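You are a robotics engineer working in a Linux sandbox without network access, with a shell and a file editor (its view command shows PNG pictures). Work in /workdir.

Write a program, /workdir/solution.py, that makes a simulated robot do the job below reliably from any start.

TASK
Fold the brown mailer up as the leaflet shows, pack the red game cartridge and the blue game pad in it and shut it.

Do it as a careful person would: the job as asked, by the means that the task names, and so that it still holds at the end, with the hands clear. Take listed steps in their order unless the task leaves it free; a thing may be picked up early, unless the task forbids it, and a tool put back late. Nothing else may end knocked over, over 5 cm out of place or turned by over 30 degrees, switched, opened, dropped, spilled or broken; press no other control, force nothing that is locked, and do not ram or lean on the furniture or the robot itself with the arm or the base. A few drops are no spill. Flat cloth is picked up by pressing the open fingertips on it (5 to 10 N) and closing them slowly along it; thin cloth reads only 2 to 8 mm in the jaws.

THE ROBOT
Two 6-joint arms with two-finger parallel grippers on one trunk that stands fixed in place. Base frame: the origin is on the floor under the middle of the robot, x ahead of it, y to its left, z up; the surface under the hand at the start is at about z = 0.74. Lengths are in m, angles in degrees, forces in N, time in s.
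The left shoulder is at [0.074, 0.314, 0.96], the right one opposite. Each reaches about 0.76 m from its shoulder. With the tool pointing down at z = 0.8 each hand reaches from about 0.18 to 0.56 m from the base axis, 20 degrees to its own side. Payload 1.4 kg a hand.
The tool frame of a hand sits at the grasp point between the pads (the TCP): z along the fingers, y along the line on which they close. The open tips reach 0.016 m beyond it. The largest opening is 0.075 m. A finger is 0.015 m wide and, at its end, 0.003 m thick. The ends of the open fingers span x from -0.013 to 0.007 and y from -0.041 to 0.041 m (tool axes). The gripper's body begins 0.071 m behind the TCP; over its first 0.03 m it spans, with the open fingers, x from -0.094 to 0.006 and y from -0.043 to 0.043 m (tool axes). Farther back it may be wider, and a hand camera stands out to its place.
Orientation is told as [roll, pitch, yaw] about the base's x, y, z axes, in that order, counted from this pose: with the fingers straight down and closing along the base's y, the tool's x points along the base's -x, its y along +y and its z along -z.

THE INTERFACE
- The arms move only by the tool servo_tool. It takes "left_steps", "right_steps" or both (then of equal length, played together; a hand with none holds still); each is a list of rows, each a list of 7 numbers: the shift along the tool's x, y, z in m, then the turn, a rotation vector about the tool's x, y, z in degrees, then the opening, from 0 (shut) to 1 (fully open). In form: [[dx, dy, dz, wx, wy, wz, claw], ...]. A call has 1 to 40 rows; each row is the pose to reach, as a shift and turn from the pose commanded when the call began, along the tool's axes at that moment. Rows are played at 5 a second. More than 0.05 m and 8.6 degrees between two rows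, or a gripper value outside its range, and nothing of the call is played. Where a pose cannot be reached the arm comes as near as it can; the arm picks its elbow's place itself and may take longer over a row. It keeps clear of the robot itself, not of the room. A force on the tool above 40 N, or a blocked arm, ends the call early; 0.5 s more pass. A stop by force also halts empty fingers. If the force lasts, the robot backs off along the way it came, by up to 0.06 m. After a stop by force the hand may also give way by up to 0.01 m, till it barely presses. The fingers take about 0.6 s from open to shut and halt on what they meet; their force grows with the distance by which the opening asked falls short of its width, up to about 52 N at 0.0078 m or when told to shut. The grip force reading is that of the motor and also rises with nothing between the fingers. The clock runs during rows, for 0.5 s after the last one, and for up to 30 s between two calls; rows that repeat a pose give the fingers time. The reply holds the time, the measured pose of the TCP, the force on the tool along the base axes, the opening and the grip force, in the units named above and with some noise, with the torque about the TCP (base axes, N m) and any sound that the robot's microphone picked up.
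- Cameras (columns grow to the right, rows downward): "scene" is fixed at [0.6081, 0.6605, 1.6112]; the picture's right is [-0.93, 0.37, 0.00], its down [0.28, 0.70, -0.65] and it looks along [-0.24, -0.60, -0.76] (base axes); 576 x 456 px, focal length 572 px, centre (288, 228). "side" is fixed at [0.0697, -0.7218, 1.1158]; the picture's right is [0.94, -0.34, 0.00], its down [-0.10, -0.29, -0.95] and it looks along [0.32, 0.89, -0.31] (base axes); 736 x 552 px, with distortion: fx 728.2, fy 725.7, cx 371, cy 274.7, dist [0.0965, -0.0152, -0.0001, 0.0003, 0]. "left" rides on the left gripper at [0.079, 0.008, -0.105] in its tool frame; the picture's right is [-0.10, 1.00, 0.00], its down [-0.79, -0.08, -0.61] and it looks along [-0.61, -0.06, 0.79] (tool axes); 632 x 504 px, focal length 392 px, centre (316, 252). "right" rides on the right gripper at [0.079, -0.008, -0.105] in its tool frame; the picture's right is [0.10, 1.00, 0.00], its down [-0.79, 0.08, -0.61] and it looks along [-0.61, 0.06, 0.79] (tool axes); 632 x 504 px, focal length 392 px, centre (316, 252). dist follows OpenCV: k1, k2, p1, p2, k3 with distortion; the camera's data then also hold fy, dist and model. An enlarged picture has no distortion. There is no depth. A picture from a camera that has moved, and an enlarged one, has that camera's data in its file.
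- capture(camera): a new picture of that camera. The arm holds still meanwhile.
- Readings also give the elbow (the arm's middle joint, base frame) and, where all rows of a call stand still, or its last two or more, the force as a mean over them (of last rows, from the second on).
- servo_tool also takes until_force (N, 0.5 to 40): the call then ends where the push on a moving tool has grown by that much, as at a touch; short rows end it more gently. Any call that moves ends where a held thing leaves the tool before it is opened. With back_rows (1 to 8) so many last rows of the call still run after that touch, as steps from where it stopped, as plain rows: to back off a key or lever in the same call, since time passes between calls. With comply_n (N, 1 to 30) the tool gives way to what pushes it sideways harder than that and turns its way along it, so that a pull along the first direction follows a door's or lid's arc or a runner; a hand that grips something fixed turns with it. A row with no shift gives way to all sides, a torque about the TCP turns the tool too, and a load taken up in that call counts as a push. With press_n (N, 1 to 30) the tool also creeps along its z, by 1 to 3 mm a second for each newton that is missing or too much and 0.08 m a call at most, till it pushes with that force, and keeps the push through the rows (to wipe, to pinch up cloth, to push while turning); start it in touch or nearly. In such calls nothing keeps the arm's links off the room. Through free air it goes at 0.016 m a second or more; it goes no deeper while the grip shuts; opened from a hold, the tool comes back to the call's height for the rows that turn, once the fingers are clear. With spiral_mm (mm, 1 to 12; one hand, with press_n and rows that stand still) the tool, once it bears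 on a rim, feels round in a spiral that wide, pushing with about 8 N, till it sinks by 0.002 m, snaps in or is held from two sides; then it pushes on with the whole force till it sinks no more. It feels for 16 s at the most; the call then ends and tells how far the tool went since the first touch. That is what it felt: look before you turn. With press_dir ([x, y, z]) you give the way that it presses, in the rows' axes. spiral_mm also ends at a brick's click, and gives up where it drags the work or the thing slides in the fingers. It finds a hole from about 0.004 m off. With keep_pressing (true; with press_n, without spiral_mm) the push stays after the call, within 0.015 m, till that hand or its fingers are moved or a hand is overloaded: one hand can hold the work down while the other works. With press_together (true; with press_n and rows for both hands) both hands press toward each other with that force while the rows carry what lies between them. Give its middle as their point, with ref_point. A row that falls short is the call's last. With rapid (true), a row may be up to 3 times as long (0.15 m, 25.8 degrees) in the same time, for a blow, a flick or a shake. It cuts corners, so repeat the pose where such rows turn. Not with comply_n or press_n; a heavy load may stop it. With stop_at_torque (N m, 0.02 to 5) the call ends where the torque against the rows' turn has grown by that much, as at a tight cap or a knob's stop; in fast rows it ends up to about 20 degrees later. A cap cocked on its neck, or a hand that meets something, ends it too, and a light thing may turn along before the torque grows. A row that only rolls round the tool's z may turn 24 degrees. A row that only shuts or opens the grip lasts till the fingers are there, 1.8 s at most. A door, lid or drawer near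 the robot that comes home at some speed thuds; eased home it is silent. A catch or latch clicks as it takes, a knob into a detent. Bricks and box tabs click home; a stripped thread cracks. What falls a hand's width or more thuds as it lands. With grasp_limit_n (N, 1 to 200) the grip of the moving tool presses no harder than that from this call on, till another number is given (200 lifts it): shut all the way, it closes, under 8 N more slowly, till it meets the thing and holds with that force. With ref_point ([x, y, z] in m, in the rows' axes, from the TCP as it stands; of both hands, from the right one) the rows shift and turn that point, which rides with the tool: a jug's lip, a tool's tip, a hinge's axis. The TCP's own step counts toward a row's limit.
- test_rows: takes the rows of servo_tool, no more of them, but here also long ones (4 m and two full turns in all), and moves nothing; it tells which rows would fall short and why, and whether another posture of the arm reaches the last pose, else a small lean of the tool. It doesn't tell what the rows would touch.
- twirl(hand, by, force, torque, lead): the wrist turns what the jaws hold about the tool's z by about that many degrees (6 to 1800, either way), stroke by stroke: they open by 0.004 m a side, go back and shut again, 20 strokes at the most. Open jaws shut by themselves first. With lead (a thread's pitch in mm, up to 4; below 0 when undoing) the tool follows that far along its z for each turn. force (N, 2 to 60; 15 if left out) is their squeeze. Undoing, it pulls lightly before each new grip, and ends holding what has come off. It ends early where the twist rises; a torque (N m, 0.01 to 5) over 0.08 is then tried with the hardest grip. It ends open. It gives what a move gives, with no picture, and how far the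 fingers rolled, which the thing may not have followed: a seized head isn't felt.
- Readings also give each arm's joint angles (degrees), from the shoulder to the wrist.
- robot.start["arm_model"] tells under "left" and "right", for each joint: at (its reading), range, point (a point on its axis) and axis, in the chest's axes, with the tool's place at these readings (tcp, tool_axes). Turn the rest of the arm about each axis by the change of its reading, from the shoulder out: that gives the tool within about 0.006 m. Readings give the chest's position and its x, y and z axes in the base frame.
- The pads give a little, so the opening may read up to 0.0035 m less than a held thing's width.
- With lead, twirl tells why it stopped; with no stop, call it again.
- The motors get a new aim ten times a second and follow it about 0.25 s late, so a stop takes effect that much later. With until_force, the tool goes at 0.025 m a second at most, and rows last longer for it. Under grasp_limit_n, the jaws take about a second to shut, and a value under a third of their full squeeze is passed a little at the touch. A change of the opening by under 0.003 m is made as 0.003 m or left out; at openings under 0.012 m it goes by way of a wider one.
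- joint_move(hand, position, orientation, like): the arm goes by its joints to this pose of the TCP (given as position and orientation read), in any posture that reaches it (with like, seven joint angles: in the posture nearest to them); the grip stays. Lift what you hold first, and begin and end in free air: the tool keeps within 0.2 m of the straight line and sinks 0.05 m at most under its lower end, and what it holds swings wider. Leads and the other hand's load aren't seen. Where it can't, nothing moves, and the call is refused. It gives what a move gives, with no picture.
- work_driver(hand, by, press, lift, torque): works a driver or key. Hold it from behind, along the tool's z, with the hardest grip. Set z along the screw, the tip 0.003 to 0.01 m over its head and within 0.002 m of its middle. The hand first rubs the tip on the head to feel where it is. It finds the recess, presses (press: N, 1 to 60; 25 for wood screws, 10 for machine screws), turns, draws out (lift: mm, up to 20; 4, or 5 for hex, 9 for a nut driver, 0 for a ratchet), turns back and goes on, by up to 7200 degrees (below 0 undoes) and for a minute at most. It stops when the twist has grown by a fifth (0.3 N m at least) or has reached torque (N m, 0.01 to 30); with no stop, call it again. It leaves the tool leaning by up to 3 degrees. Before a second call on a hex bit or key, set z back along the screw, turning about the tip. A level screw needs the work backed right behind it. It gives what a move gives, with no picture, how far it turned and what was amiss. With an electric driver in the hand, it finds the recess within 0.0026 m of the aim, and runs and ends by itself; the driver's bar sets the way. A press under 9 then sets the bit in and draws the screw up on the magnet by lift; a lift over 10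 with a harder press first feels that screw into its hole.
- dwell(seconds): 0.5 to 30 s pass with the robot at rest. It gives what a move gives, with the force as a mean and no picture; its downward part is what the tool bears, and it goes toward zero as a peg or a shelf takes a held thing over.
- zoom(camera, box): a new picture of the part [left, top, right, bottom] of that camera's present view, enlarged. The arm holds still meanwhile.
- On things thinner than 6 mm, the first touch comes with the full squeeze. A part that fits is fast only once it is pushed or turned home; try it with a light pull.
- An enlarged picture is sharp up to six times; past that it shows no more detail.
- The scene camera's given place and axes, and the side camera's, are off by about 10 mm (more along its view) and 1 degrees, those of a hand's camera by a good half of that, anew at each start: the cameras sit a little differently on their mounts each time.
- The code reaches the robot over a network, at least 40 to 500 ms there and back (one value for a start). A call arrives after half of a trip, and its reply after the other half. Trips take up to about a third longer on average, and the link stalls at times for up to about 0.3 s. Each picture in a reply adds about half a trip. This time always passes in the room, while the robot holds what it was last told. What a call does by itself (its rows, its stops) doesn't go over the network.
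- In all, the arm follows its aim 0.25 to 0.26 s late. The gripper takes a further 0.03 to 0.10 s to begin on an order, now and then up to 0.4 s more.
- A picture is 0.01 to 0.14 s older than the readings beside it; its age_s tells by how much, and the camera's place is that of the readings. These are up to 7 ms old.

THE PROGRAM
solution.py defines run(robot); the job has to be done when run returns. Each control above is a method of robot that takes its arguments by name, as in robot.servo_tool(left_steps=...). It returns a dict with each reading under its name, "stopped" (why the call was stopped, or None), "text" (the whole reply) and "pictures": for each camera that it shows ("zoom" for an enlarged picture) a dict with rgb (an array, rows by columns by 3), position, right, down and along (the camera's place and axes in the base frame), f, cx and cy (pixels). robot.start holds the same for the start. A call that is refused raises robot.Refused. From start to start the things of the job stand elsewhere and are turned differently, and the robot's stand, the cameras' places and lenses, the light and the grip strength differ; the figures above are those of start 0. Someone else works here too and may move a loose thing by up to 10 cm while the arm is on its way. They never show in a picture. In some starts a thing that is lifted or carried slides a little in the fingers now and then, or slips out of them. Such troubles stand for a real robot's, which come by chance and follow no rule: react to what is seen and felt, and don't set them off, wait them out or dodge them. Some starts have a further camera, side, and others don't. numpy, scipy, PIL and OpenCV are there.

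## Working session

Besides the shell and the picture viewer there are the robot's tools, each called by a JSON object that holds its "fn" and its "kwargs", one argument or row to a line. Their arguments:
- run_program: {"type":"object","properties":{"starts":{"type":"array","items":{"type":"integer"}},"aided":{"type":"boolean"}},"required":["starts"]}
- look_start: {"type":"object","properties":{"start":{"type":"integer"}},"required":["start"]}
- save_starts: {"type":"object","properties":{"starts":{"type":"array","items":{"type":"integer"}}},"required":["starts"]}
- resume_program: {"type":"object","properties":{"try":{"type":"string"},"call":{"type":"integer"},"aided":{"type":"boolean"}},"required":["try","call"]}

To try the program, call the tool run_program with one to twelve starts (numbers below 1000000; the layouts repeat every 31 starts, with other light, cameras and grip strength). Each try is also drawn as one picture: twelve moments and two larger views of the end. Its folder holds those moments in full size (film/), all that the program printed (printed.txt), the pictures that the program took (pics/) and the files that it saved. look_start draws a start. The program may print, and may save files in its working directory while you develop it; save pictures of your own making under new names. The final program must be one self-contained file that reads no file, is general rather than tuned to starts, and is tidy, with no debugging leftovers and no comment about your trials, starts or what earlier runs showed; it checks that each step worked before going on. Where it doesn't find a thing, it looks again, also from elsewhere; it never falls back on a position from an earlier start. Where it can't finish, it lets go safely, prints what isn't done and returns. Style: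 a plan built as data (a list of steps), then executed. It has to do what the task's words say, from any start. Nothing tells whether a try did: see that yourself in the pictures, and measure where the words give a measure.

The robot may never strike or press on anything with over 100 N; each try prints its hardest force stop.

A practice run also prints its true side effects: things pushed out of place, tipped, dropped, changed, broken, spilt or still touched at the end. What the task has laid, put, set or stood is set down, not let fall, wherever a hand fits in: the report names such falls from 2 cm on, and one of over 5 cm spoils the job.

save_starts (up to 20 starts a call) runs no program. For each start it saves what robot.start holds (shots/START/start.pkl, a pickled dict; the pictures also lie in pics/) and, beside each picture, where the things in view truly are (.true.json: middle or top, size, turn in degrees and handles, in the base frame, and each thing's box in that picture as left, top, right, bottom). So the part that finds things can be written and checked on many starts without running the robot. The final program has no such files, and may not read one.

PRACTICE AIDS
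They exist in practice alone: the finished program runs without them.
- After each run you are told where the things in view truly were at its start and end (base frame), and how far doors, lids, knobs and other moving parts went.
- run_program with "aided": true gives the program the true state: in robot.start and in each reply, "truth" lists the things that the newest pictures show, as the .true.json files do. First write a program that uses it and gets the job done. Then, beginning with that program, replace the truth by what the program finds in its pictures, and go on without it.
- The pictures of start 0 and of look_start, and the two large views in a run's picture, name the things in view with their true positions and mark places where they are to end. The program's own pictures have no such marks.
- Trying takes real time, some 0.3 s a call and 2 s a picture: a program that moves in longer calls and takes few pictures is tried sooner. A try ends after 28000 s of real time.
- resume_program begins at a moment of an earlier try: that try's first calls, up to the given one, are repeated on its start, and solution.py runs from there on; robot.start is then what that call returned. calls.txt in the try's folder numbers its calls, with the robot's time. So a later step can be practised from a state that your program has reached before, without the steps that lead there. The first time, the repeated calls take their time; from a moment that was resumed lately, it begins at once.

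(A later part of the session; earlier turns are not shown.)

{"fn": "run_program", "kwargs": {
  "starts": [0,2,4,6,7,13,16,19,23,27,28,29],
  "aided": true
}}

```text
start 0: the program ran to its end; ended at 100 s after 61 calls; force stops 0; side effects: none; picture: runs/048_start0/film.png
truly, at the start (base frame, m): brown mailer middle [0.307, 0.098, 0.741], turned -77.0 degrees; red game cartridge middle [0.547, 0.276, 0.748], turned -61.0 degrees; brown mailer inside top [0.311, 0.098, 0.743], turned -77.0 degrees; blue game pad middle [0.434, -0.257, 0.748], turned 16.0 degrees; brown mailer right front ear middle [0.254, -0.018, 0.741], turned to -0.0 degrees (shut 90.0, open 0.0); brown mailer right inner wall middle [0.345, -0.074, 0.741], turned to -0.0 degrees (shut 90.0, open 0.0); brown mailer right wall top middle [0.338, -0.044, 0.741], turned to -0.0 degrees (shut 90.0, open 0.0); brown mailer right outer wall middle [0.331, -0.012, 0.741], turned to -0.0 degrees (shut 90.0, open 0.0); brown mailer front wall middle [0.231, 0.081, 0.741], turned to 0.0 degrees (shut 90.0, open 0.0); brown mailer right back ear middle [0.404, 0.016, 0.741], turned to 0.0 degrees (shut 90.0, open 0.0); folded yellow t-shirt middle [0.486, 0.775, 0.771], turned -89.0 degrees; folded yellow t-shirt middle [0.478, 0.767, 0.75], turned -91.0 degrees; brown mailer back wall middle [0.383, 0.115, 0.741], turned to -0.0 degrees (shut 90.0, open 0.0); brown mailer right lid wing middle [0.478, 0.041, 0.741], turned to 0.0 degrees (shut 90.0, open 0.0); brown mailer left inner wall middle [0.268, 0.27, 0.741], turned to -0.0 degrees (shut 90.0, open 0.0); brown mailer left front ear middle [0.21, 0.18, 0.741], turned to -0.0 degrees (shut 90.0, open 0.0)
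truly, at the end (base frame, m): brown mailer middle [0.307, 0.098, 0.741], turned -77.0 degrees; red game cartridge middle [0.471, 0.374, 0.748], turned -92.0 degrees; brown mailer inside top [0.311, 0.098, 0.743], turned -77.0 degrees; blue game pad middle [0.427, -0.34, 0.748], turned 89.0 degrees; brown mailer left inner wall middle [0.268, 0.27, 0.741], turned to -0.0 degrees (shut 90.0, open 0.0); brown mailer left wall top middle [0.275, 0.239, 0.741], turned to -0.0 degrees (shut 90.0, open 0.0); brown mailer left outer wall middle [0.282, 0.207, 0.741], turned to -0.0 degrees (shut 90.0, open 0.0); brown mailer left back ear middle [0.359, 0.213, 0.741], turned to 0.0 degrees (shut 90.0, open 0.0); brown mailer left lid wing middle [0.437, 0.222, 0.741], turned to 0.0 degrees (shut 90.0, open 0.0); brown mailer left front ear middle [0.21, 0.18, 0.741], turned to -0.0 degrees (shut 90.0, open 0.0); brown mailer back wall middle [0.383, 0.115, 0.741], turned to -0.0 degrees (shut 90.0, open 0.0); brown mailer lid middle [0.458, 0.131, 0.741], turned to -0.0 degrees (shut 90.0, open 0.0); brown mailer right inner wall middle [0.345, -0.074, 0.741], turned to -0.0 degrees (shut 90.0, open 0.0); brown mailer front wall middle [0.231, 0.081, 0.741], turned to 0.0 degrees (shut 90.0, open 0.0); brown mailer tuck flap middle [0.528, 0.147, 0.741], turned to -0.0 degrees (shut 90.0, open 0.0); brown mailer right wall top middle [0.338, -0.044, 0.741], turned to -0.0 degrees (shut 90.0, open 0.0)
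truly, parts that move: brown mailer right front ear turns from 90 (shut) to 0 (open) degrees: -0 at the start, -0 to -0 on the way, -0 at the end; brown mailer right inner wall turns from 90 (shut) to 0 (open) degrees: -0 at the start, -0 to -0 on the way, -0 at the end; brown mailer right wall top turns from 90 (shut) to 0 (open) degrees: -0 at the start, -0 to -0 on the way, -0 at the end; brown mailer right outer wall turns from 90 (shut) to 0 (open) degrees: -0 at the start, -0 to -0 on the way, -0 at the end; brown mailer front wall turns from 90 (shut) to 0 (open) degrees: 0 at the start, 0 to 0 on the way, 0 at the end; brown mailer right back ear turns from 90 (shut) to 0 (open) degrees: 0 at the start, 0 to 0 on the way, 0 at the end; brown mailer back wall turns from 90 (shut) to 0 (open) degrees: -0 at the start, -0 to -0 on the way, -0 at the end; brown mailer right lid wing turns from 90 (shut) to 0 (open) degrees: 0 at the start, 0 to 0 on the way, 0 at the end
  see#11 l q0.99 d[ 13.2 -10.7   0.4] e[-11.7  -0.3   0.6]
  see#13 l q0.99 d[-0.5  1.3 -0.3] e[-12.2   1.    0.3]
  see#16 r q0.99 d[ 0.2 -0.2 -0.1] e[-12.1   0.8   0.3]
  see#18 r q1.0 d[ 0.4  0.5 -0.1] e[-11.7   1.4   0.2]
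== 0 find the mailer ck19 t=36 cpu=4 [307.  98. -77.]  edge 165.0
  item#20 scene red [ 0.7 -1.1] [525.9 285.6] err [-21.1   9.6  -0.4]
  item#22 left red [0.4 0. ] [535.9 278.9] err [-11.1   2.9   0.9]
  #30 picked [ 1.   0.7  1.8 -0.4  0.2  0.3] op52.9 | x 307 y 98 yaw -77
  #34 put [ 1.5 -1.2 -3.6  0.3 -0.2  0.3] op52.9 | 
  item#37 left red [0.4 0.1] [458.5 379.9] err [-12.5   5.9   0.7]
== 1 clear the cartridge away ck38 t=62 cpu=5 [307.  98. -77.]  
  item#39 scene blu [ 16.7 -25.1] None 
  item#41 right blu [0.7 0.9] [ 426.8 -257. ] err [-7.2 -0.   1.8]
  item#43 right blu [0.5 0.3] [ 425.2 -256.8] err [-8.8  0.2  0.7]
  #47 picked [ 0.5 -0.7 -0.2  0.2  0.1 -0. ] op47.0 | 
  #51 put [ 0.1  0.6 -2.7 -0.2 -0.4  0.1] op47.0 | 
  item#54 right blu [0.6 0.4] [ 418.7 -341.7] err [-8.3 -1.7 -0.4]
== 2 clear the pad away ck55 t=94 cpu=6 [307.  98. -77.]  
lay the blank across: the mailer is out of reach
lay the blank across: the mailer is out of reach
lay the blank across: the mailer is out of reach
lay the blank across: the mailer is out of reach








































END FAILED lay the blank across: Trouble('the mailer is out of reach') 3 [307.  98. -77.]

start 2: the program ran to its end; ended at 930 s after 370 calls; force stops 0; side effects: none; picture: runs/048_start2/film.png
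truly, at the start (base frame, m): brown mailer middle [0.486, -0.116, 0.741], turned -89.0 degrees; red game cartridge middle [0.497, 0.155, 0.748], turned 41.0 degrees; brown mailer inside top [0.49, -0.116, 0.743], turned -89.0 degrees; blue game pad middle [0.574, -0.389, 0.748], turned -35.0 degrees; folded yellow t-shirt middle [0.586, 0.625, 0.771], turned -89.0 degrees; folded yellow t-shirt middle [0.578, 0.617, 0.75], turned -91.0 degrees; brown mailer right inner wall middle [0.49, -0.293, 0.741], turned to -0.0 degrees (shut 90.0, open 0.0); brown mailer right front ear middle [0.412, -0.219, 0.741], turned to -0.0 degrees (shut 90.0, open 0.0)
truly, at the end (base frame, m): brown mailer middle [0.371, 0.017, 0.742], turned -7.0 degrees; red game cartridge middle [0.498, 0.344, 0.748], turned 91.0 degrees; brown mailer inside top [0.371, 0.021, 0.743], turned -7.0 degrees; blue game pad middle [0.378, -0.374, 0.748], turned -90.0 degrees; brown mailer left outer wall middle [0.259, 0.031, 0.742], turned to 0.0 degrees (shut 90.0, open 0.0); brown mailer back wall middle [0.381, 0.094, 0.741], turned to -0.0 degrees (shut 90.0, open 0.0); brown mailer front wall middle [0.361, -0.06, 0.742], turned to -0.0 degrees (shut 90.0, open 0.0); brown mailer left back ear middle [0.28, 0.105, 0.742], turned to 0.2 degrees (shut 90.0, open 0.0); brown mailer left front ear middle [0.261, -0.047, 0.742], turned to 0.4 degrees (shut 90.0, open 0.0); brown mailer left wall top middle [0.227, 0.035, 0.742], turned to 0.0 degrees (shut 90.0, open 0.0); brown mailer left inner wall middle [0.196, 0.039, 0.742], turned to -0.0 degrees (shut 90.0, open 0.0); brown mailer right outer wall middle [0.482, 0.003, 0.742], turned to 0.0 degrees (shut 90.0, open 0.0); brown mailer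 lid middle [0.39, 0.17, 0.742], turned to 0.0 degrees (shut 90.0, open 0.0); brown mailer left lid wing middle [0.298, 0.181, 0.742], turned to 0.1 degrees (shut 90.0, open 0.0); brown mailer right back ear middle [0.481, 0.08, 0.742], turned to 0.1 degrees (shut 90.0, open 0.0); brown mailer right front ear middle [0.462, -0.072, 0.742], turned to 0.1 degrees (shut 90.0, open 0.0)
truly, parts that move: brown mailer right inner wall turns from 90 (shut) to 0 (open) degrees: -0 at the start, -0 to -0 on the way, -0 at the end; brown mailer right front ear turns from 90 (shut) to 0 (open) degrees: -0 at the start, -0 to 0.1 on the way, 0.1 at the end; brown mailer left inner wall turns from 90 (shut) to 0 (open) degrees: -0 at the start, -0 to -0 on the way, -0 at the end; brown mailer left wall top turns from 90 (shut) to 0 (open) degrees: -0 at the start, -0 to -0 on the way, 0 at the end; brown mailer left front ear turns from 90 (shut) to 0 (open) degrees: -0 at the start, -0 to 0.4 on the way, 0.4 at the end; brown mailer left outer wall turns from 90 (shut) to 0 (open) degrees: -0 at the start, -0 to 0.1 on the way, 0 at the end; brown mailer right wall top turns from 90 (shut) to 0 (open) degrees: -0 at the start, -0 to -0 on the way, -0 at the end; brown mailer right outer wall turns from 90 (shut) to 0 (open) degrees: -0 at the start, -0 to 0.2 on the way, 0 at the end
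-6.1 -0.6]
  #254 dragged {'left': array([-22.7,   2. ]), 'right': array([ 5.8, -7.4])} [361.5  -0.1 740.3] op0.0 | x 372 yaw -10
  see#258 l q0.19 d[0. 0. 0.] e[-10.5 -16.1   6.2]
  see#260 l q0.95 d[ 7.7  9.9 -6.8] e[-2.8 -6.2 -0.6]
  see#265 l q1.0 d[-0.1 -0.2 -0.1] e[-2.8 -6.4 -0.7]
  #268 dragged {'left': array([-21.5,   1.6]), 'right': array([ 4.9, -7.1])} [361.7  -0.3 740.2] op0.0 | x 371 yaw -9
  see#272 l q0.45 d[0. 0. 0.] e[ -9.3 -16.3   5. ]
  see#274 l q0.99 d[ 6.9 10.  -6. ] e[-2.3 -6.3 -1. ]
  see#279 l q1.0 d[-0.2 -0.1 -0.1] e[-2.5 -6.4 -1.1]
  #282 dragged {'left': array([-20.7,   0.5]), 'right': array([ 5. , -7.4])} [362.4  -0.2 740.4] op0.0 | 
  see#286 l q0.97 d[ 5.   9.1 -5.1] e[-3.6 -7.1 -0.6]
  see#291 l q1.0 d[ 0.4 -0.1 -0. ] e[-3.2 -7.2 -0.6]
  #294 dragged {'left': array([-19.7,   0.6]), 'right': array([ 5.9, -6.9])} [362.1  -0.6 740.3] op0.0 | yaw -8
  see#298 l q0.99 d[ 5.6  8.4 -4.5] e[-3.3 -8.2 -1.3]
  see#303 l q1.0 d[0.1 0.3 0. ] e[-3.2 -7.9 -1.3]
  #306 dragged {'left': array([-19.5,   0.1]), 'right': array([ 5. , -5.9])} [362.9  -0.6 740.4] op0.0 | 
  see#310 l q0.97 d[ 4.3  9.7 -4.4] e[-3.8 -7.  -1.1]
lay the blank across: the mailer cannot be brought into place
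  see#316 l q1.0 d[ 0.9  0.4 -0. ] e[-2.9 -6.6 -1.1]
  #319 dragged {'left': array([-19. ,  -0.6]), 'right': array([ 4.9, -6.7])} [363.2  -0.4 740.2] op0.0 | 
  see#323 l q0.98 d[ 4.1  8.3 -3.7] e[-3.7 -8.1 -0.8]
  see#327 l q1.0 d[-0.   0.2 -0. ] e[-3.7 -7.9 -0.9]
  #330 dragged {'left': array([-18.6,   0.7]), 'right': array([ 4.7, -6.4])} [363.   -0.8 740.4] op0.0 | y 17
  see#334 l q0.94 d[ 3.9  9.6 -4.1] e[-4.1 -8.1 -0.8]
  see#339 l q1.0 d[ 0.4 -0.2 -0. ] e[-3.8 -8.3 -0.8]
  #342 dragged {'left': array([-18.4,  -0.1]), 'right': array([ 4.8, -6.9])} [362.2  -0.8 740.6] op0.0 | yaw -7
  see#346 l q0.99 d[ 5.   8.6 -4.2] e[-3.8 -9.2 -1.5]
  see#351 l q1.0 d[0.3 0.8 0.1] e[-3.5 -8.4 -1.4]
  #354 dragged {'left': array([-18.1,  -1.2]), 'right': array([ 5. , -6.4])} [363.2  -0.1 740.5] op0.0 | y 16
  see#358 l q0.9 d[ 3.6  8.6 -3.7] e[-4.2 -7.5 -1.4]
  see#363 l q1.0 d[ 0.1 -0.6 -0.1] e[-4.1 -8.  -1.5]
  #366 dragged {'left': array([-17.9,  -0.3]), 'right': array([ 4.5, -6.7])} [363.2  -0.4 740.4] op0.0 | y 17
  see#370 l q0.99 d[ 3.5  7.7 -3.6] e[-4.2 -9.8 -1.3]
lay the blank across: the mailer cannot be brought into place








































END FAILED lay the blank across: Trouble('the mailer cannot be brought into place') 3 [371.  17.  -7.]

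start 4: the program ran to its end; ended at 735 s after 312 calls; force stops 0; side effects: none; picture: runs/048_start4/film.png
truly, at the start (base frame, m): brown mailer middle [0.467, 0.05, 0.741], turned 113.0 degrees; red game cartridge middle [0.541, 0.358, 0.748], turned 136.0 degrees; brown mailer inside top [0.463, 0.049, 0.743], turned 113.0 degrees; blue game pad middle [0.509, -0.253, 0.748], turned 129.0 degrees; brown mailer left lid wing middle [0.362, -0.096, 0.741], turned to 0.0 degrees (shut 90.0, open 0.0); brown mailer lid middle [0.325, -0.011, 0.741], turned to -0.0 degrees (shut 90.0, open 0.0); brown mailer tuck flap middle [0.258, -0.04, 0.741], turned to -0.0 degrees (shut 90.0, open 0.0); brown mailer left back ear middle [0.437, -0.073, 0.741], turned to 0.0 degrees (shut 90.0, open 0.0); brown mailer back wall middle [0.395, 0.019, 0.741], turned to -0.0 degrees (shut 90.0, open 0.0); brown mailer right lid wing middle [0.288, 0.074, 0.741], turned to 0.0 degrees (shut 90.0, open 0.0); brown mailer left outer wall middle [0.511, -0.053, 0.741], turned to -0.0 degrees (shut 90.0, open 0.0); brown mailer left wall top middle [0.524, -0.083, 0.741], turned to -0.0 degrees (shut 90.0, open 0.0); brown mailer right back ear middle [0.356, 0.113, 0.741], turned to 0.0 degrees (shut 90.0, open 0.0); brown mailer left inner wall middle [0.537, -0.111, 0.741], turned to -0.0 degrees (shut 90.0, open 0.0); brown mailer right outer wall middle [0.422, 0.154, 0.741], turned to -0.0 degrees (shut 90.0, open 0.0); brown mailer left front ear middle [0.577, -0.012, 0.741], turned to -0.0 degrees (shut 90.0, open 0.0)
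truly, at the end (base frame, m): brown mailer middle [0.412, 0.007, 0.742], turned 173.0 degrees; red game cartridge middle [0.541, 0.358, 0.748], turned 136.0 degrees; brown mailer inside top [0.411, 0.003, 0.743], turned 173.0 degrees; blue game pad middle [0.508, -0.333, 0.748], turned 90.0 degrees; brown mailer right outer wall middle [0.3, 0.021, 0.741], turned to -0.0 degrees (shut 90.0, open 0.0); brown mailer back wall middle [0.402, -0.071, 0.742], turned to -0.0 degrees (shut 90.0, open 0.0); brown mailer front wall middle [0.422, 0.084, 0.742], turned to 0.0 degrees (shut 90.0, open 0.0); brown mailer right back ear middle [0.302, -0.056, 0.742], turned to 0.1 degrees (shut 90.0, open 0.0); brown mailer right front ear middle [0.321, 0.095, 0.742], turned to 0.1 degrees (shut 90.0, open 0.0); brown mailer right wall top middle [0.268, 0.025, 0.741], turned to -0.0 degrees (shut 90.0, open 0.0); brown mailer right inner wall middle [0.237, 0.029, 0.741], turned to -0.0 degrees (shut 90.0, open 0.0); brown mailer left outer wall middle [0.523, -0.007, 0.742], turned to 0.0 degrees (shut 90.0, open 0.0); brown mailer left back ear middle [0.503, -0.082, 0.742], turned to 0.3 degrees (shut 90.0, open 0.0); brown mailer lid middle [0.393, -0.146, 0.742], turned to 0.0 degrees (shut 90.0, open 0.0); brown mailer left front ear middle [0.522, 0.07, 0.742], turned to 0.1 degrees (shut 90.0, open 0.0); brown mailer right lid wing middle [0.3, -0.135, 0.742], turned to -0.0 degrees (shut 90.0, open 0.0)
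truly, parts that move: brown mailer left lid wing turns from 90 (shut) to 0 (open) degrees: 0 at the start, 0 to 0.1 on the way, 0.1 at the end; brown mailer lid turns from 90 (shut) to 0 (open) degrees: -0 at the start, -0 to 0.1 on the way, 0 at the end; brown mailer tuck flap turns from 90 (shut) to 0 (open) degrees: -0 at the start, -0 to -0 on the way, -0 at the end; brown mailer left back ear turns from 90 (shut) to 0 (open) degrees: 0 at the start, 0 to 0.3 on the way, 0.3 at the end; brown mailer back wall turns from 90 (shut) to 0 (open) degrees: -0 at the start, -0 to -0 on the way, -0 at the end; brown mailer right lid wing turns from 90 (shut) to 0 (open) degrees: 0 at the start, 0 to 0 on the way, -0 at the end; brown mailer left outer wall turns from 90 (shut) to 0 (open) degrees: -0 at the start, -0 to 0.1 on the way, 0 at the end; brown mailer left wall top turns from 90 (shut) to 0 (open) degrees: -0 at the start, -0 to -0 on the way, -0 at the end
3 -6.6 -0.5]
lay the blank across: the mailer cannot be brought into place
  see#198 l q1.0 d[-0.1 -0.7 -0.2] e[-6.5 -7.3 -0.7]
  #201 dragged {'left': array([-21.6,  -1.9]), 'right': array([ 5.2, -1.7])} [400.9  -1.5 740. ] op0.0 | 
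  see#205 l q0.99 d[ 5.   3.  -4.1] e[-6.1 -6.5 -1.2]
  see#209 l q1.0 d[-0.2 -0.2 -0.2] e[-6.3 -6.6 -1.3]
  #212 dragged {'left': array([-20.2,  -1. ]), 'right': array([ 5.4, -1.3])} [401.2  -1.6 740.3] op0.0 | x 412 y 8 yaw 172
  see#216 l q0.98 d[ 4.3  3.2 -3.5] e[-6.5 -6.4 -1. ]
  see#220 l q1.0 d[-0.  -0.4 -0.1] e[-6.5 -6.8 -1.1]
  #223 dragged {'left': array([-19.7,  -0.9]), 'right': array([ 5.8, -0.9])} [400.9  -1.3 740.2] op0.0 | y 9
  see#227 l q0.97 d[ 4.5  3.  -3.2] e[-6.5 -6.3 -0.8]
  see#232 l q1.0 d[ 0.1 -0.1 -0.1] e[-6.5 -6.4 -0.9]
  #235 dragged {'left': array([-19.3,  -1. ]), 'right': array([ 5.4, -1.3])} [401.8  -0.8 740.2] op0.0 | y 8
  see#239 l q0.99 d[ 3.4  2.2 -2.9] e[-6.8 -6.5 -0.7]
  see#244 l q1.0 d[-0.2 -0.5 -0.1] e[-7.  -7.  -0.9]
  #247 dragged {'left': array([-19.3,  -1.1]), 'right': array([ 5.5, -1.2])} [401.3  -1.2 740.5] op0.0 | 
  see#251 l q0.97 d[ 3.9  2.7 -2.8] e[-6.8 -6.5 -0.6]
lay the blank across: the mailer cannot be brought into place
  see#257 l q1.0 d[-0.4 -0.6 -0.2] e[-7.1 -7.1 -0.9]
  #260 dragged {'left': array([-18.8,  -0.9]), 'right': array([ 5.3, -1. ])} [400.6  -1.5 740.5] op0.0 | 
  see#264 l q1.0 d[ 4.7  2.2 -3.6] e[-6.7 -6.3 -0.6]
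  see#269 l q1.0 d[-0.2 -0.6 -0.1] e[-6.8 -6.9 -0.7]
  #272 dragged {'left': array([-19.2,  -0.4]), 'right': array([ 5.2, -0.6])} [402.   -1.  740.3] op0.0 | y 7
  see#276 l q0.99 d[ 3.1  0.7 -2.7] e[-6.9 -7.3 -0.7]
  see#281 l q1.0 d[-0.  -0.1 -0.1] e[-7.  -7.4 -0.7]
  #284 dragged {'left': array([-19.1,   0.5]), 'right': array([5.4, 0.3])} [401.2  -1.6 740.3] op0.0 | 
  see#288 l q0.99 d[ 4.8  1.3 -3. ] e[-6.1 -7.4 -0.6]
  see#292 l q1.0 d[-0.6 -0.5 -0.1] e[-6.7 -7.9 -0.7]
  #295 dragged {'left': array([-19.3,   1. ]), 'right': array([4.6, 0.4])} [401.5  -1.6 740.5] op0.0 | yaw 173
  see#299 l q0.99 d[ 3.4  1.  -2.8] e[-7.1 -7.5 -1.2]
  see#305 l q0.99 d[ 0.3  0.4 -0. ] e[-6.8 -7.2 -1.2]
  #308 dragged {'left': array([-17.7,   0.8]), 'right': array([5. , 0.7])} [401.8  -1.2 740.3] op0.0 | 
  see#312 l q0.99 d[ 3.   1.1 -2.2] e[-7.2 -7.1 -1. ]
lay the blank across: the mailer cannot be brought into place








































END FAILED lay the blank across: Trouble('the mailer cannot be brought into place') 3 [412.   7. 173.]

start 6: the program ran to its end; ended at 126 s after 115 calls; force stops 0; side effects: none; picture: runs/048_start6/film.png
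truly, at the start (base frame, m): brown mailer middle [0.382, -0.158, 0.741], turned -97.0 degrees; red game cartridge middle [0.489, 0.054, 0.748], turned 25.0 degrees; brown mailer inside top [0.386, -0.158, 0.743], turned -97.0 degrees; blue game pad middle [0.473, -0.368, 0.748], turned -60.0 degrees; brown mailer right inner wall middle [0.36, -0.333, 0.741], turned to -0.0 degrees (shut 90.0, open 0.0); brown mailer right wall top middle [0.364, -0.301, 0.741], turned to -0.0 degrees (shut 90.0, open 0.0); brown mailer right outer wall middle [0.368, -0.269, 0.741], turned to -0.0 degrees (shut 90.0, open 0.0); brown mailer right front ear middle [0.293, -0.249, 0.741], turned to -0.0 degrees (shut 90.0, open 0.0); brown mailer right back ear middle [0.445, -0.267, 0.741], turned to 0.0 degrees (shut 90.0, open 0.0); brown mailer front wall middle [0.305, -0.148, 0.741], turned to 0.0 degrees (shut 90.0, open 0.0); brown mailer right lid wing middle [0.524, -0.269, 0.741], turned to 0.0 degrees (shut 90.0, open 0.0); brown mailer back wall middle [0.459, -0.167, 0.741], turned to -0.0 degrees (shut 90.0, open 0.0); brown mailer lid middle [0.535, -0.177, 0.741], turned to -0.0 degrees (shut 90.0, open 0.0); brown mailer left front ear middle [0.318, -0.048, 0.741], turned to -0.0 degrees (shut 90.0, open 0.0); brown mailer left outer wall middle [0.395, -0.046, 0.741], turned to -0.0 degrees (shut 90.0, open 0.0); brown mailer left back ear middle [0.47, -0.067, 0.741], turned to 0.0 degrees (shut 90.0, open 0.0)
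truly, at the end (base frame, m): brown mailer middle [0.382, -0.158, 0.741], turned -97.0 degrees; red game cartridge middle [0.498, 0.337, 0.748], turned 91.0 degrees; brown mailer inside top [0.386, -0.158, 0.743], turned -97.0 degrees; blue game pad middle [0.473, -0.368, 0.748], turned -60.0 degrees; brown mailer right inner wall middle [0.36, -0.333, 0.741], turned to -0.0 degrees (shut 90.0, open 0.0); brown mailer right back ear middle [0.445, -0.267, 0.741], turned to 0.0 degrees (shut 90.0, open 0.0); brown mailer right wall top middle [0.364, -0.301, 0.741], turned to -0.0 degrees (shut 90.0, open 0.0); brown mailer right lid wing middle [0.524, -0.269, 0.741], turned to 0.0 degrees (shut 90.0, open 0.0); brown mailer right outer wall middle [0.368, -0.269, 0.741], turned to -0.0 degrees (shut 90.0, open 0.0); brown mailer right front ear middle [0.293, -0.249, 0.741], turned to -0.0 degrees (shut 90.0, open 0.0); brown mailer back wall middle [0.459, -0.167, 0.741], turned to -0.0 degrees (shut 90.0, open 0.0); brown mailer lid middle [0.535, -0.177, 0.741], turned to -0.0 degrees (shut 90.0, open 0.0); brown mailer tuck flap middle [0.607, -0.185, 0.741], turned to -0.0 degrees (shut 90.0, open 0.0); brown mailer front wall middle [0.305, -0.148, 0.741], turned to 0.0 degrees (shut 90.0, open 0.0); brown mailer left lid wing middle [0.546, -0.084, 0.741], turned to 0.0 degrees (shut 90.0, open 0.0); brown mailer left back ear middle [0.47, -0.067, 0.741], turned to 0.0 degrees (shut 90.0, open 0.0)
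truly, parts that move: brown mailer right inner wall turns from 90 (shut) to 0 (open) degrees: -0 at the start, -0 to -0 on the way, -0 at the end; brown mailer right wall top turns from 90 (shut) to 0 (open) degrees: -0 at the start, -0 to -0 on the way, -0 at the end; brown mailer right outer wall turns from 90 (shut) to 0 (open) degrees: -0 at the start, -0 to -0 on the way, -0 at the end; brown mailer right front ear turns from 90 (shut) to 0 (open) degrees: -0 at the start, -0 to -0 on the way, -0 at the end; brown mailer right back ear turns from 90 (shut) to 0 (open) degrees: 0 at the start, 0 to 0 on the way, 0 at the end; brown mailer front wall turns from 90 (shut) to 0 (open) degrees: 0 at the start, 0 to 0 on the way, 0 at the end; brown mailer right lid wing turns from 90 (shut) to 0 (open) degrees: 0 at the start, 0 to 0 on the way, 0 at the end; brown mailer back wall turns from 90 (shut) to 0 (open) degrees: -0 at the start, -0 to -0 on the way, -0 at the end
lu [0.7 0.1] [ 479.3 -377.5] err [ 6.3 -9.5  0.6]
  item#52 right blu [37.1 18.5] None 
  item#53 scene blu [0.9 0. ] [ 479.1 -377.6] err [ 6.1 -9.6  0.8]
  item#55 right blu [40.6 16.6] None 
clear the pad away: the blue game pad does not show from above
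  item#58 scene blu [ 0.7 -0.1] [ 479.1 -377.1] err [ 6.1 -9.1 -0.6]
  item#60 right blu [11.6 33.7] None 
  item#61 scene blu [0.7 0.1] [ 479.4 -377.5] err [ 6.4 -9.5  0.6]
  item#63 right blu [38.6 17.4] None 
  item#64 scene blu [0.7 0.2] [ 479.4 -377.5] err [ 6.4 -9.5  0.7]
  item#66 right blu [41.6 15.6] None 
  item#67 scene blu [0.9 0. ] [ 479.1 -377.6] err [ 6.1 -9.6  0.6]
  item#69 right blu [44.8 13.8] None 
  item#70 scene blu [0.7 0.1] [ 479.4 -377.6] err [ 6.4 -9.6  0.6]
  item#72 right blu [47.2 12.6] None 
  item#73 scene blu [0.7 0.1] [ 479.3 -377.6] err [ 6.3 -9.6  0.6]
  item#75 right blu [39.8 17. ] None 
clear the pad away: the blue game pad does not show from above
  item#78 scene blu [ 0.8 -0.1] [ 479.  -377.1] err [ 6.  -9.1 -0.4]
  item#80 right blu [39.6 17.2] None 
  item#81 scene blu [0.7 0.1] [ 479.4 -377.5] err [ 6.4 -9.5  0.4]
  item#83 right blu [46.5 12.9] None 
  item#84 scene blu [0.8 0. ] [ 479.1 -377.7] err [ 6.1 -9.7  0.6]
  item#86 right blu [37.1 18.3] None 
  item#87 scene blu [0.9 0.1] [ 479.3 -377.6] err [ 6.3 -9.6  0.6]
  item#89 right blu [36.9 18.5] None 
  item#90 scene blu [0.9 0.1] [ 479.1 -377.6] err [ 6.1 -9.6  0.7]
  item#92 right blu [45.  13.7] None 
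  item#93 scene blu [0.9 0. ] [ 479.1 -377.7] err [ 6.1 -9.7  0.6]
  item#95 right blu [36.5 18.7] None 
clear the pad away: the blue game pad does not show from above
  item#98 scene blu [ 0.6 -0.1] [ 479.  -377.1] err [ 6.  -9.1 -0.5]
  item#100 right blu [41.9 15.7] None 
  item#101 scene blu [0.6 0.2] [ 479.2 -377.7] err [ 6.2 -9.7  0.8]
  item#103 right blu [46.2 12.8] None 
  item#104 scene blu [0.9 0. ] [ 479.1 -377.7] err [ 6.1 -9.7  0.5]
  item#106 right blu [38.3 17.4] None 
  item#107 scene blu [0.8 0. ] [ 479.1 -377.7] err [ 6.1 -9.7  0.5]
  item#109 right blu [45.7 13.2] None 
  item#110 scene blu [0.7 0.1] [ 479.1 -377.4] err [ 6.1 -9.4  0.2]
  item#112 right blu [42.2 15.5] None 
  item#113 scene blu [0.9 0. ] [ 479.1 -377.7] err [ 6.1 -9.7  0.5]
  item#115 right blu [41.  16.2] None 
clear the pad away: the blue game pad does not show from above








































END FAILED clear the pad away: Trouble('the blue game pad does not show from above') 2 [ 382. -158.  -97.]

start 7: the program ran to its end; ended at 387 s after 167 calls; force stops 0; side effects: none; picture: runs/048_start7/film.png
truly, at the start (base frame, m): brown mailer middle [0.48, -0.096, 0.741], turned 96.0 degrees; red game cartridge middle [0.491, 0.301, 0.748], turned -23.0 degrees; brown mailer inside top [0.476, -0.097, 0.743], turned 96.0 degrees; blue game pad middle [0.412, -0.279, 0.748], turned -128.0 degrees; brown mailer left back ear middle [0.415, -0.205, 0.741], turned to 0.0 degrees (shut 90.0, open 0.0); brown mailer left lid wing middle [0.337, -0.206, 0.741], turned to 0.0 degrees (shut 90.0, open 0.0); brown mailer left outer wall middle [0.493, -0.208, 0.741], turned to -0.0 degrees (shut 90.0, open 0.0); brown mailer left wall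 top middle [0.496, -0.24, 0.741], turned to -0.0 degrees (shut 90.0, open 0.0); brown mailer left inner wall middle [0.5, -0.271, 0.741], turned to -0.0 degrees (shut 90.0, open 0.0); brown mailer back wall middle [0.403, -0.105, 0.741], turned to -0.0 degrees (shut 90.0, open 0.0); brown mailer lid middle [0.327, -0.113, 0.741], turned to -0.0 degrees (shut 90.0, open 0.0); brown mailer tuck flap middle [0.255, -0.121, 0.741], turned to -0.0 degrees (shut 90.0, open 0.0); brown mailer left front ear middle [0.568, -0.188, 0.741], turned to -0.0 degrees (shut 90.0, open 0.0); brown mailer right lid wing middle [0.316, -0.021, 0.741], turned to 0.0 degrees (shut 90.0, open 0.0); brown mailer right back ear middle [0.393, -0.004, 0.741], turned to 0.0 degrees (shut 90.0, open 0.0); brown mailer front wall middle [0.557, -0.088, 0.741], turned to 0.0 degrees (shut 90.0, open 0.0)
truly, at the end (base frame, m): brown mailer middle [0.413, 0.016, 0.742], turned 141.0 degrees; red game cartridge middle [0.494, 0.346, 0.748], turned -89.0 degrees; brown mailer inside top [0.411, 0.013, 0.743], turned 141.0 degrees; blue game pad middle [0.382, -0.371, 0.748], turned -118.0 degrees; brown mailer lid middle [0.317, -0.105, 0.742], turned to 0.0 degrees (shut 90.0, open 0.0); brown mailer right lid wing middle [0.244, -0.047, 0.742], turned to 0.1 degrees (shut 90.0, open 0.0); brown mailer back wall middle [0.365, -0.045, 0.742], turned to -0.0 degrees (shut 90.0, open 0.0); brown mailer tuck flap middle [0.272, -0.162, 0.742], turned to 0.0 degrees (shut 90.0, open 0.0); brown mailer right back ear middle [0.286, 0.019, 0.742], turned to 0.1 degrees (shut 90.0, open 0.0); brown mailer left lid wing middle [0.39, -0.163, 0.742], turned to 0.1 degrees (shut 90.0, open 0.0); brown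 mailer right wall top middle [0.3, 0.106, 0.742], turned to 0.1 degrees (shut 90.0, open 0.0); brown mailer right outer wall middle [0.325, 0.086, 0.742], turned to -0.0 degrees (shut 90.0, open 0.0); brown mailer right inner wall middle [0.275, 0.126, 0.742], turned to 0.0 degrees (shut 90.0, open 0.0); brown mailer left back ear middle [0.445, -0.107, 0.742], turned to 0.2 degrees (shut 90.0, open 0.0); brown mailer right front ear middle [0.382, 0.139, 0.742], turned to 0.1 degrees (shut 90.0, open 0.0); brown mailer left outer wall middle [0.501, -0.054, 0.742], turned to 0.0 degrees (shut 90.0, open 0.0)
truly, parts that move: brown mailer left back ear turns from 90 (shut) to 0 (open) degrees: 0 at the start, 0 to 0.2 on the way, 0.2 at the end; brown mailer left lid wing turns from 90 (shut) to 0 (open) degrees: 0 at the start, 0 to 0.1 on the way, 0.1 at the end; brown mailer left outer wall turns from 90 (shut) to 0 (open) degrees: -0 at the start, -0 to 0.1 on the way, 0 at the end; brown mailer left wall top turns from 90 (shut) to 0 (open) degrees: -0 at the start, -0 to -0 on the way, -0 at the end; brown mailer left inner wall turns from 90 (shut) to 0 (open) degrees: -0 at the start, -0 to -0 on the way, -0 at the end; brown mailer back wall turns from 90 (shut) to 0 (open) degrees: -0 at the start, -0 to -0 on the way, -0 at the end; brown mailer lid turns from 90 (shut) to 0 (open) degrees: -0 at the start, -0 to 0.1 on the way, 0 at the end; brown mailer tuck flap turns from 90 (shut) to 0 (open) degrees: -0 at the start, -0 to -0 on the way, 0 at the end
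Rfroear 1>1~5.8(0.1) Routwal 1>1~5.9(-0.0) Rwaltop -0>-0~6.7(0.1) Rinnwal -0>-0~6.8(0.0) Rwin -0>-0~7.0(0.1) Lbacear -1>-1~5.8(0.2) Lfroear -0>-0~5.8(0.1?) Loutwal -0>-0~5.7(0.0) Lwaltop 0>0~6.4(-0.0?) Linnwal 0>0~6.4(-0.0?) Lwin -0>-0~7.0(0.1?)
lay the blank across: the mailer does not look as it should
  see#123 l q0.22 d[0. 0. 0.] e[-104.9   -2.3   -2.2]
  see#125 l q0.08 d[0. 0. 0.] e[-104.9   -2.3   -2.2]
  see#127 l q0.1 d[0. 0. 0.] e[-104.9   -2.3   -2.2]
  see#129 l q0.15 d[0. 0. 0.] e[-104.9   -2.3   -2.2]
  see#131 l q0.15 d[0. 0. 0.] e[-104.9   -2.3   -2.2] fro -0>-0~9.5(0.1?) bac -0>-0~9.7(-0.0) lid 0>0~10.3(0.0) fla -0>-0~10.3(0.0) Rbacear 0>0~9.8(0.1) Rfroear 1>1~9.5(0.1) Routwal 1>1~9.6(-0.0) Rwaltop -0>-0~10.1(0.1) Rinnwal -0>-0~10.2(0.0) Rwin -0>-0~10.3(0.1) Lbacear -1>-1~9.5(0.2) Lfroear -0>-0~9.5(0.1?) Loutwal -0>-0~9.5(0.0) Lwaltop 0>0~9.9(-0.0?) Linnwal 0>0~9.9(-0.0?) Lwin -0>-0~10.3(0.1)
lay the blank across: the mailer does not look as it should
  see#141 l q0.21 d[0. 0. 0.] e[-104.9   -2.3   -2.2]
  see#143 l q0.13 d[0. 0. 0.] e[-104.9   -2.3   -2.2]
  see#145 l q0.07 d[0. 0. 0.] e[-104.9   -2.3   -2.2]
  see#147 l q0.09 d[0. 0. 0.] e[-104.9   -2.3   -2.2]
  see#149 l q0.14 d[0. 0. 0.] e[-104.9   -2.3   -2.2] fro -0>-0~12.1(0.1?) bac -0>-0~12.3(-0.0) lid 0>0~12.8(0.0) fla -0>-0~12.8(0.0) Rbacear 0>0~12.4(0.1) Rfroear 1>1~12.2(0.1) Routwal 1>1~12.2(-0.0) Rwaltop -0>-0~12.6(0.1) Rinnwal -0>-0~12.7(0.0) Rwin -0>-0~12.8(0.1) Lbacear -1>-1~12.2(0.2) Lfroear -0>-0~12.2(0.1?) Loutwal -0>-0~12.1(0.0) Lwaltop 0>0~12.4(-0.0?) Linnwal 0>0~12.5(-0.0?) Lwin -0>-0~12.8(0.1)
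lay the blank across: the mailer does not look as it should
  see#159 l q0.25 d[0. 0. 0.] e[-104.9   -2.3   -2.2]
  see#161 l q0.11 d[0. 0. 0.] e[-104.9   -2.3   -2.2]
  see#163 l q0.1 d[0. 0. 0.] e[-104.9   -2.3   -2.2]
  see#165 l q0.14 d[0. 0. 0.] e[-104.9   -2.3   -2.2]
  see#167 l q0.14 d[0. 0. 0.] e[-104.9   -2.3   -2.2] fro -0>-0~14.3(0.1?) bac -0>-0~14.5(-0.0) lid 0>0~14.8(0.0) fla -0>-0~14.8(0.0) Rbacear 0>0~14.5(0.1) Rfroear 1>1~14.3(0.1) Routwal 1>1~14.4(-0.0) Rwaltop -0>-0~14.7(0.1) Rinnwal -0>-0~14.8(0.0) Rwin -0>-0~14.8(0.1) Lbacear -1>-1~14.3(0.2) Lfroear -0>-0~14.3(0.1?) Loutwal -0>-0~14.3(0.0) Lwaltop 0>0~14.6(-0.0?) Linnwal 0>0~14.6(-0.0?) Lwin -0>-0~14.8(0.1)
lay the blank across: the mailer does not look as it should








































END FAILED lay the blank across: Trouble('the mailer does not look as it should') 3 [413.  16. 141.]

start 13: the program ran to its end; ended at 843 s after 389 calls; force stops 0; side effects: none; picture: runs/048_start13/film.png
truly, at the start (base frame, m): brown mailer middle [0.485, 0.096, 0.741], turned -84.0 degrees; red game cartridge middle [0.525, 0.375, 0.748], turned -49.0 degrees; brown mailer inside top [0.489, 0.097, 0.743], turned -84.0 degrees; blue game pad middle [0.413, -0.267, 0.748], turned 118.0 degrees; brown mailer right front ear middle [0.42, -0.013, 0.741], turned to -0.0 degrees (shut 90.0, open 0.0); brown mailer right inner wall middle [0.504, -0.079, 0.741], turned to -0.0 degrees (shut 90.0, open 0.0); brown mailer right wall top middle [0.5, -0.048, 0.741], turned to -0.0 degrees (shut 90.0, open 0.0); brown mailer right outer wall middle [0.497, -0.016, 0.741], turned to -0.0 degrees (shut 90.0, open 0.0); brown mailer front wall middle [0.408, 0.088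, 0.741], turned to 0.0 degrees (shut 90.0, open 0.0); brown mailer right back ear middle [0.572, 0.004, 0.741], turned to 0.0 degrees (shut 90.0, open 0.0); folded yellow t-shirt middle [0.586, 0.725, 0.771], turned -89.0 degrees; folded yellow t-shirt middle [0.578, 0.717, 0.75], turned -91.0 degrees; brown mailer left front ear middle [0.399, 0.189, 0.741], turned to -0.0 degrees (shut 90.0, open 0.0); brown mailer left inner wall middle [0.467, 0.271, 0.741], turned to -0.0 degrees (shut 90.0, open 0.0); brown mailer back wall middle [0.563, 0.104, 0.741], turned to -0.0 degrees (shut 90.0, open 0.0); brown mailer left wall top middle [0.47, 0.24, 0.741], turned to -0.0 degrees (shut 90.0, open 0.0)
truly, at the end (base frame, m): brown mailer middle [0.377, -0.003, 0.742], turned -6.0 degrees; red game cartridge middle [0.546, 0.389, 0.748], turned -91.0 degrees; brown mailer inside top [0.377, 0.001, 0.743], turned -6.0 degrees; blue game pad middle [0.415, -0.346, 0.748], turned 89.0 degrees; brown mailer back wall middle [0.385, 0.075, 0.741], turned to -0.0 degrees (shut 90.0, open 0.0); brown mailer front wall middle [0.369, -0.08, 0.742], turned to -0.0 degrees (shut 90.0, open 0.0); brown mailer left back ear middle [0.284, 0.084, 0.742], turned to 0.1 degrees (shut 90.0, open 0.0); brown mailer left outer wall middle [0.265, 0.009, 0.742], turned to 0.0 degrees (shut 90.0, open 0.0); brown mailer right back ear middle [0.485, 0.063, 0.742], turned to 0.1 degrees (shut 90.0, open 0.0); brown mailer right outer wall middle [0.489, -0.015, 0.742], turned to 0.0 degrees (shut 90.0, open 0.0); brown mailer lid middle [0.393, 0.151, 0.742], turned to 0.0 degrees (shut 90.0, open 0.0); brown mailer left front ear middle [0.268, -0.068, 0.742], turned to 0.1 degrees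 (shut 90.0, open 0.0); brown mailer left wall top middle [0.233, 0.013, 0.742], turned to -0.0 degrees (shut 90.0, open 0.0); brown mailer right front ear middle [0.469, -0.089, 0.742], turned to 0.8 degrees (shut 90.0, open 0.0); brown mailer left lid wing middle [0.3, 0.161, 0.742], turned to 0.1 degrees (shut 90.0, open 0.0); brown mailer right wall top middle [0.521, -0.018, 0.742], turned to -0.0 degrees (shut 90.0, open 0.0)
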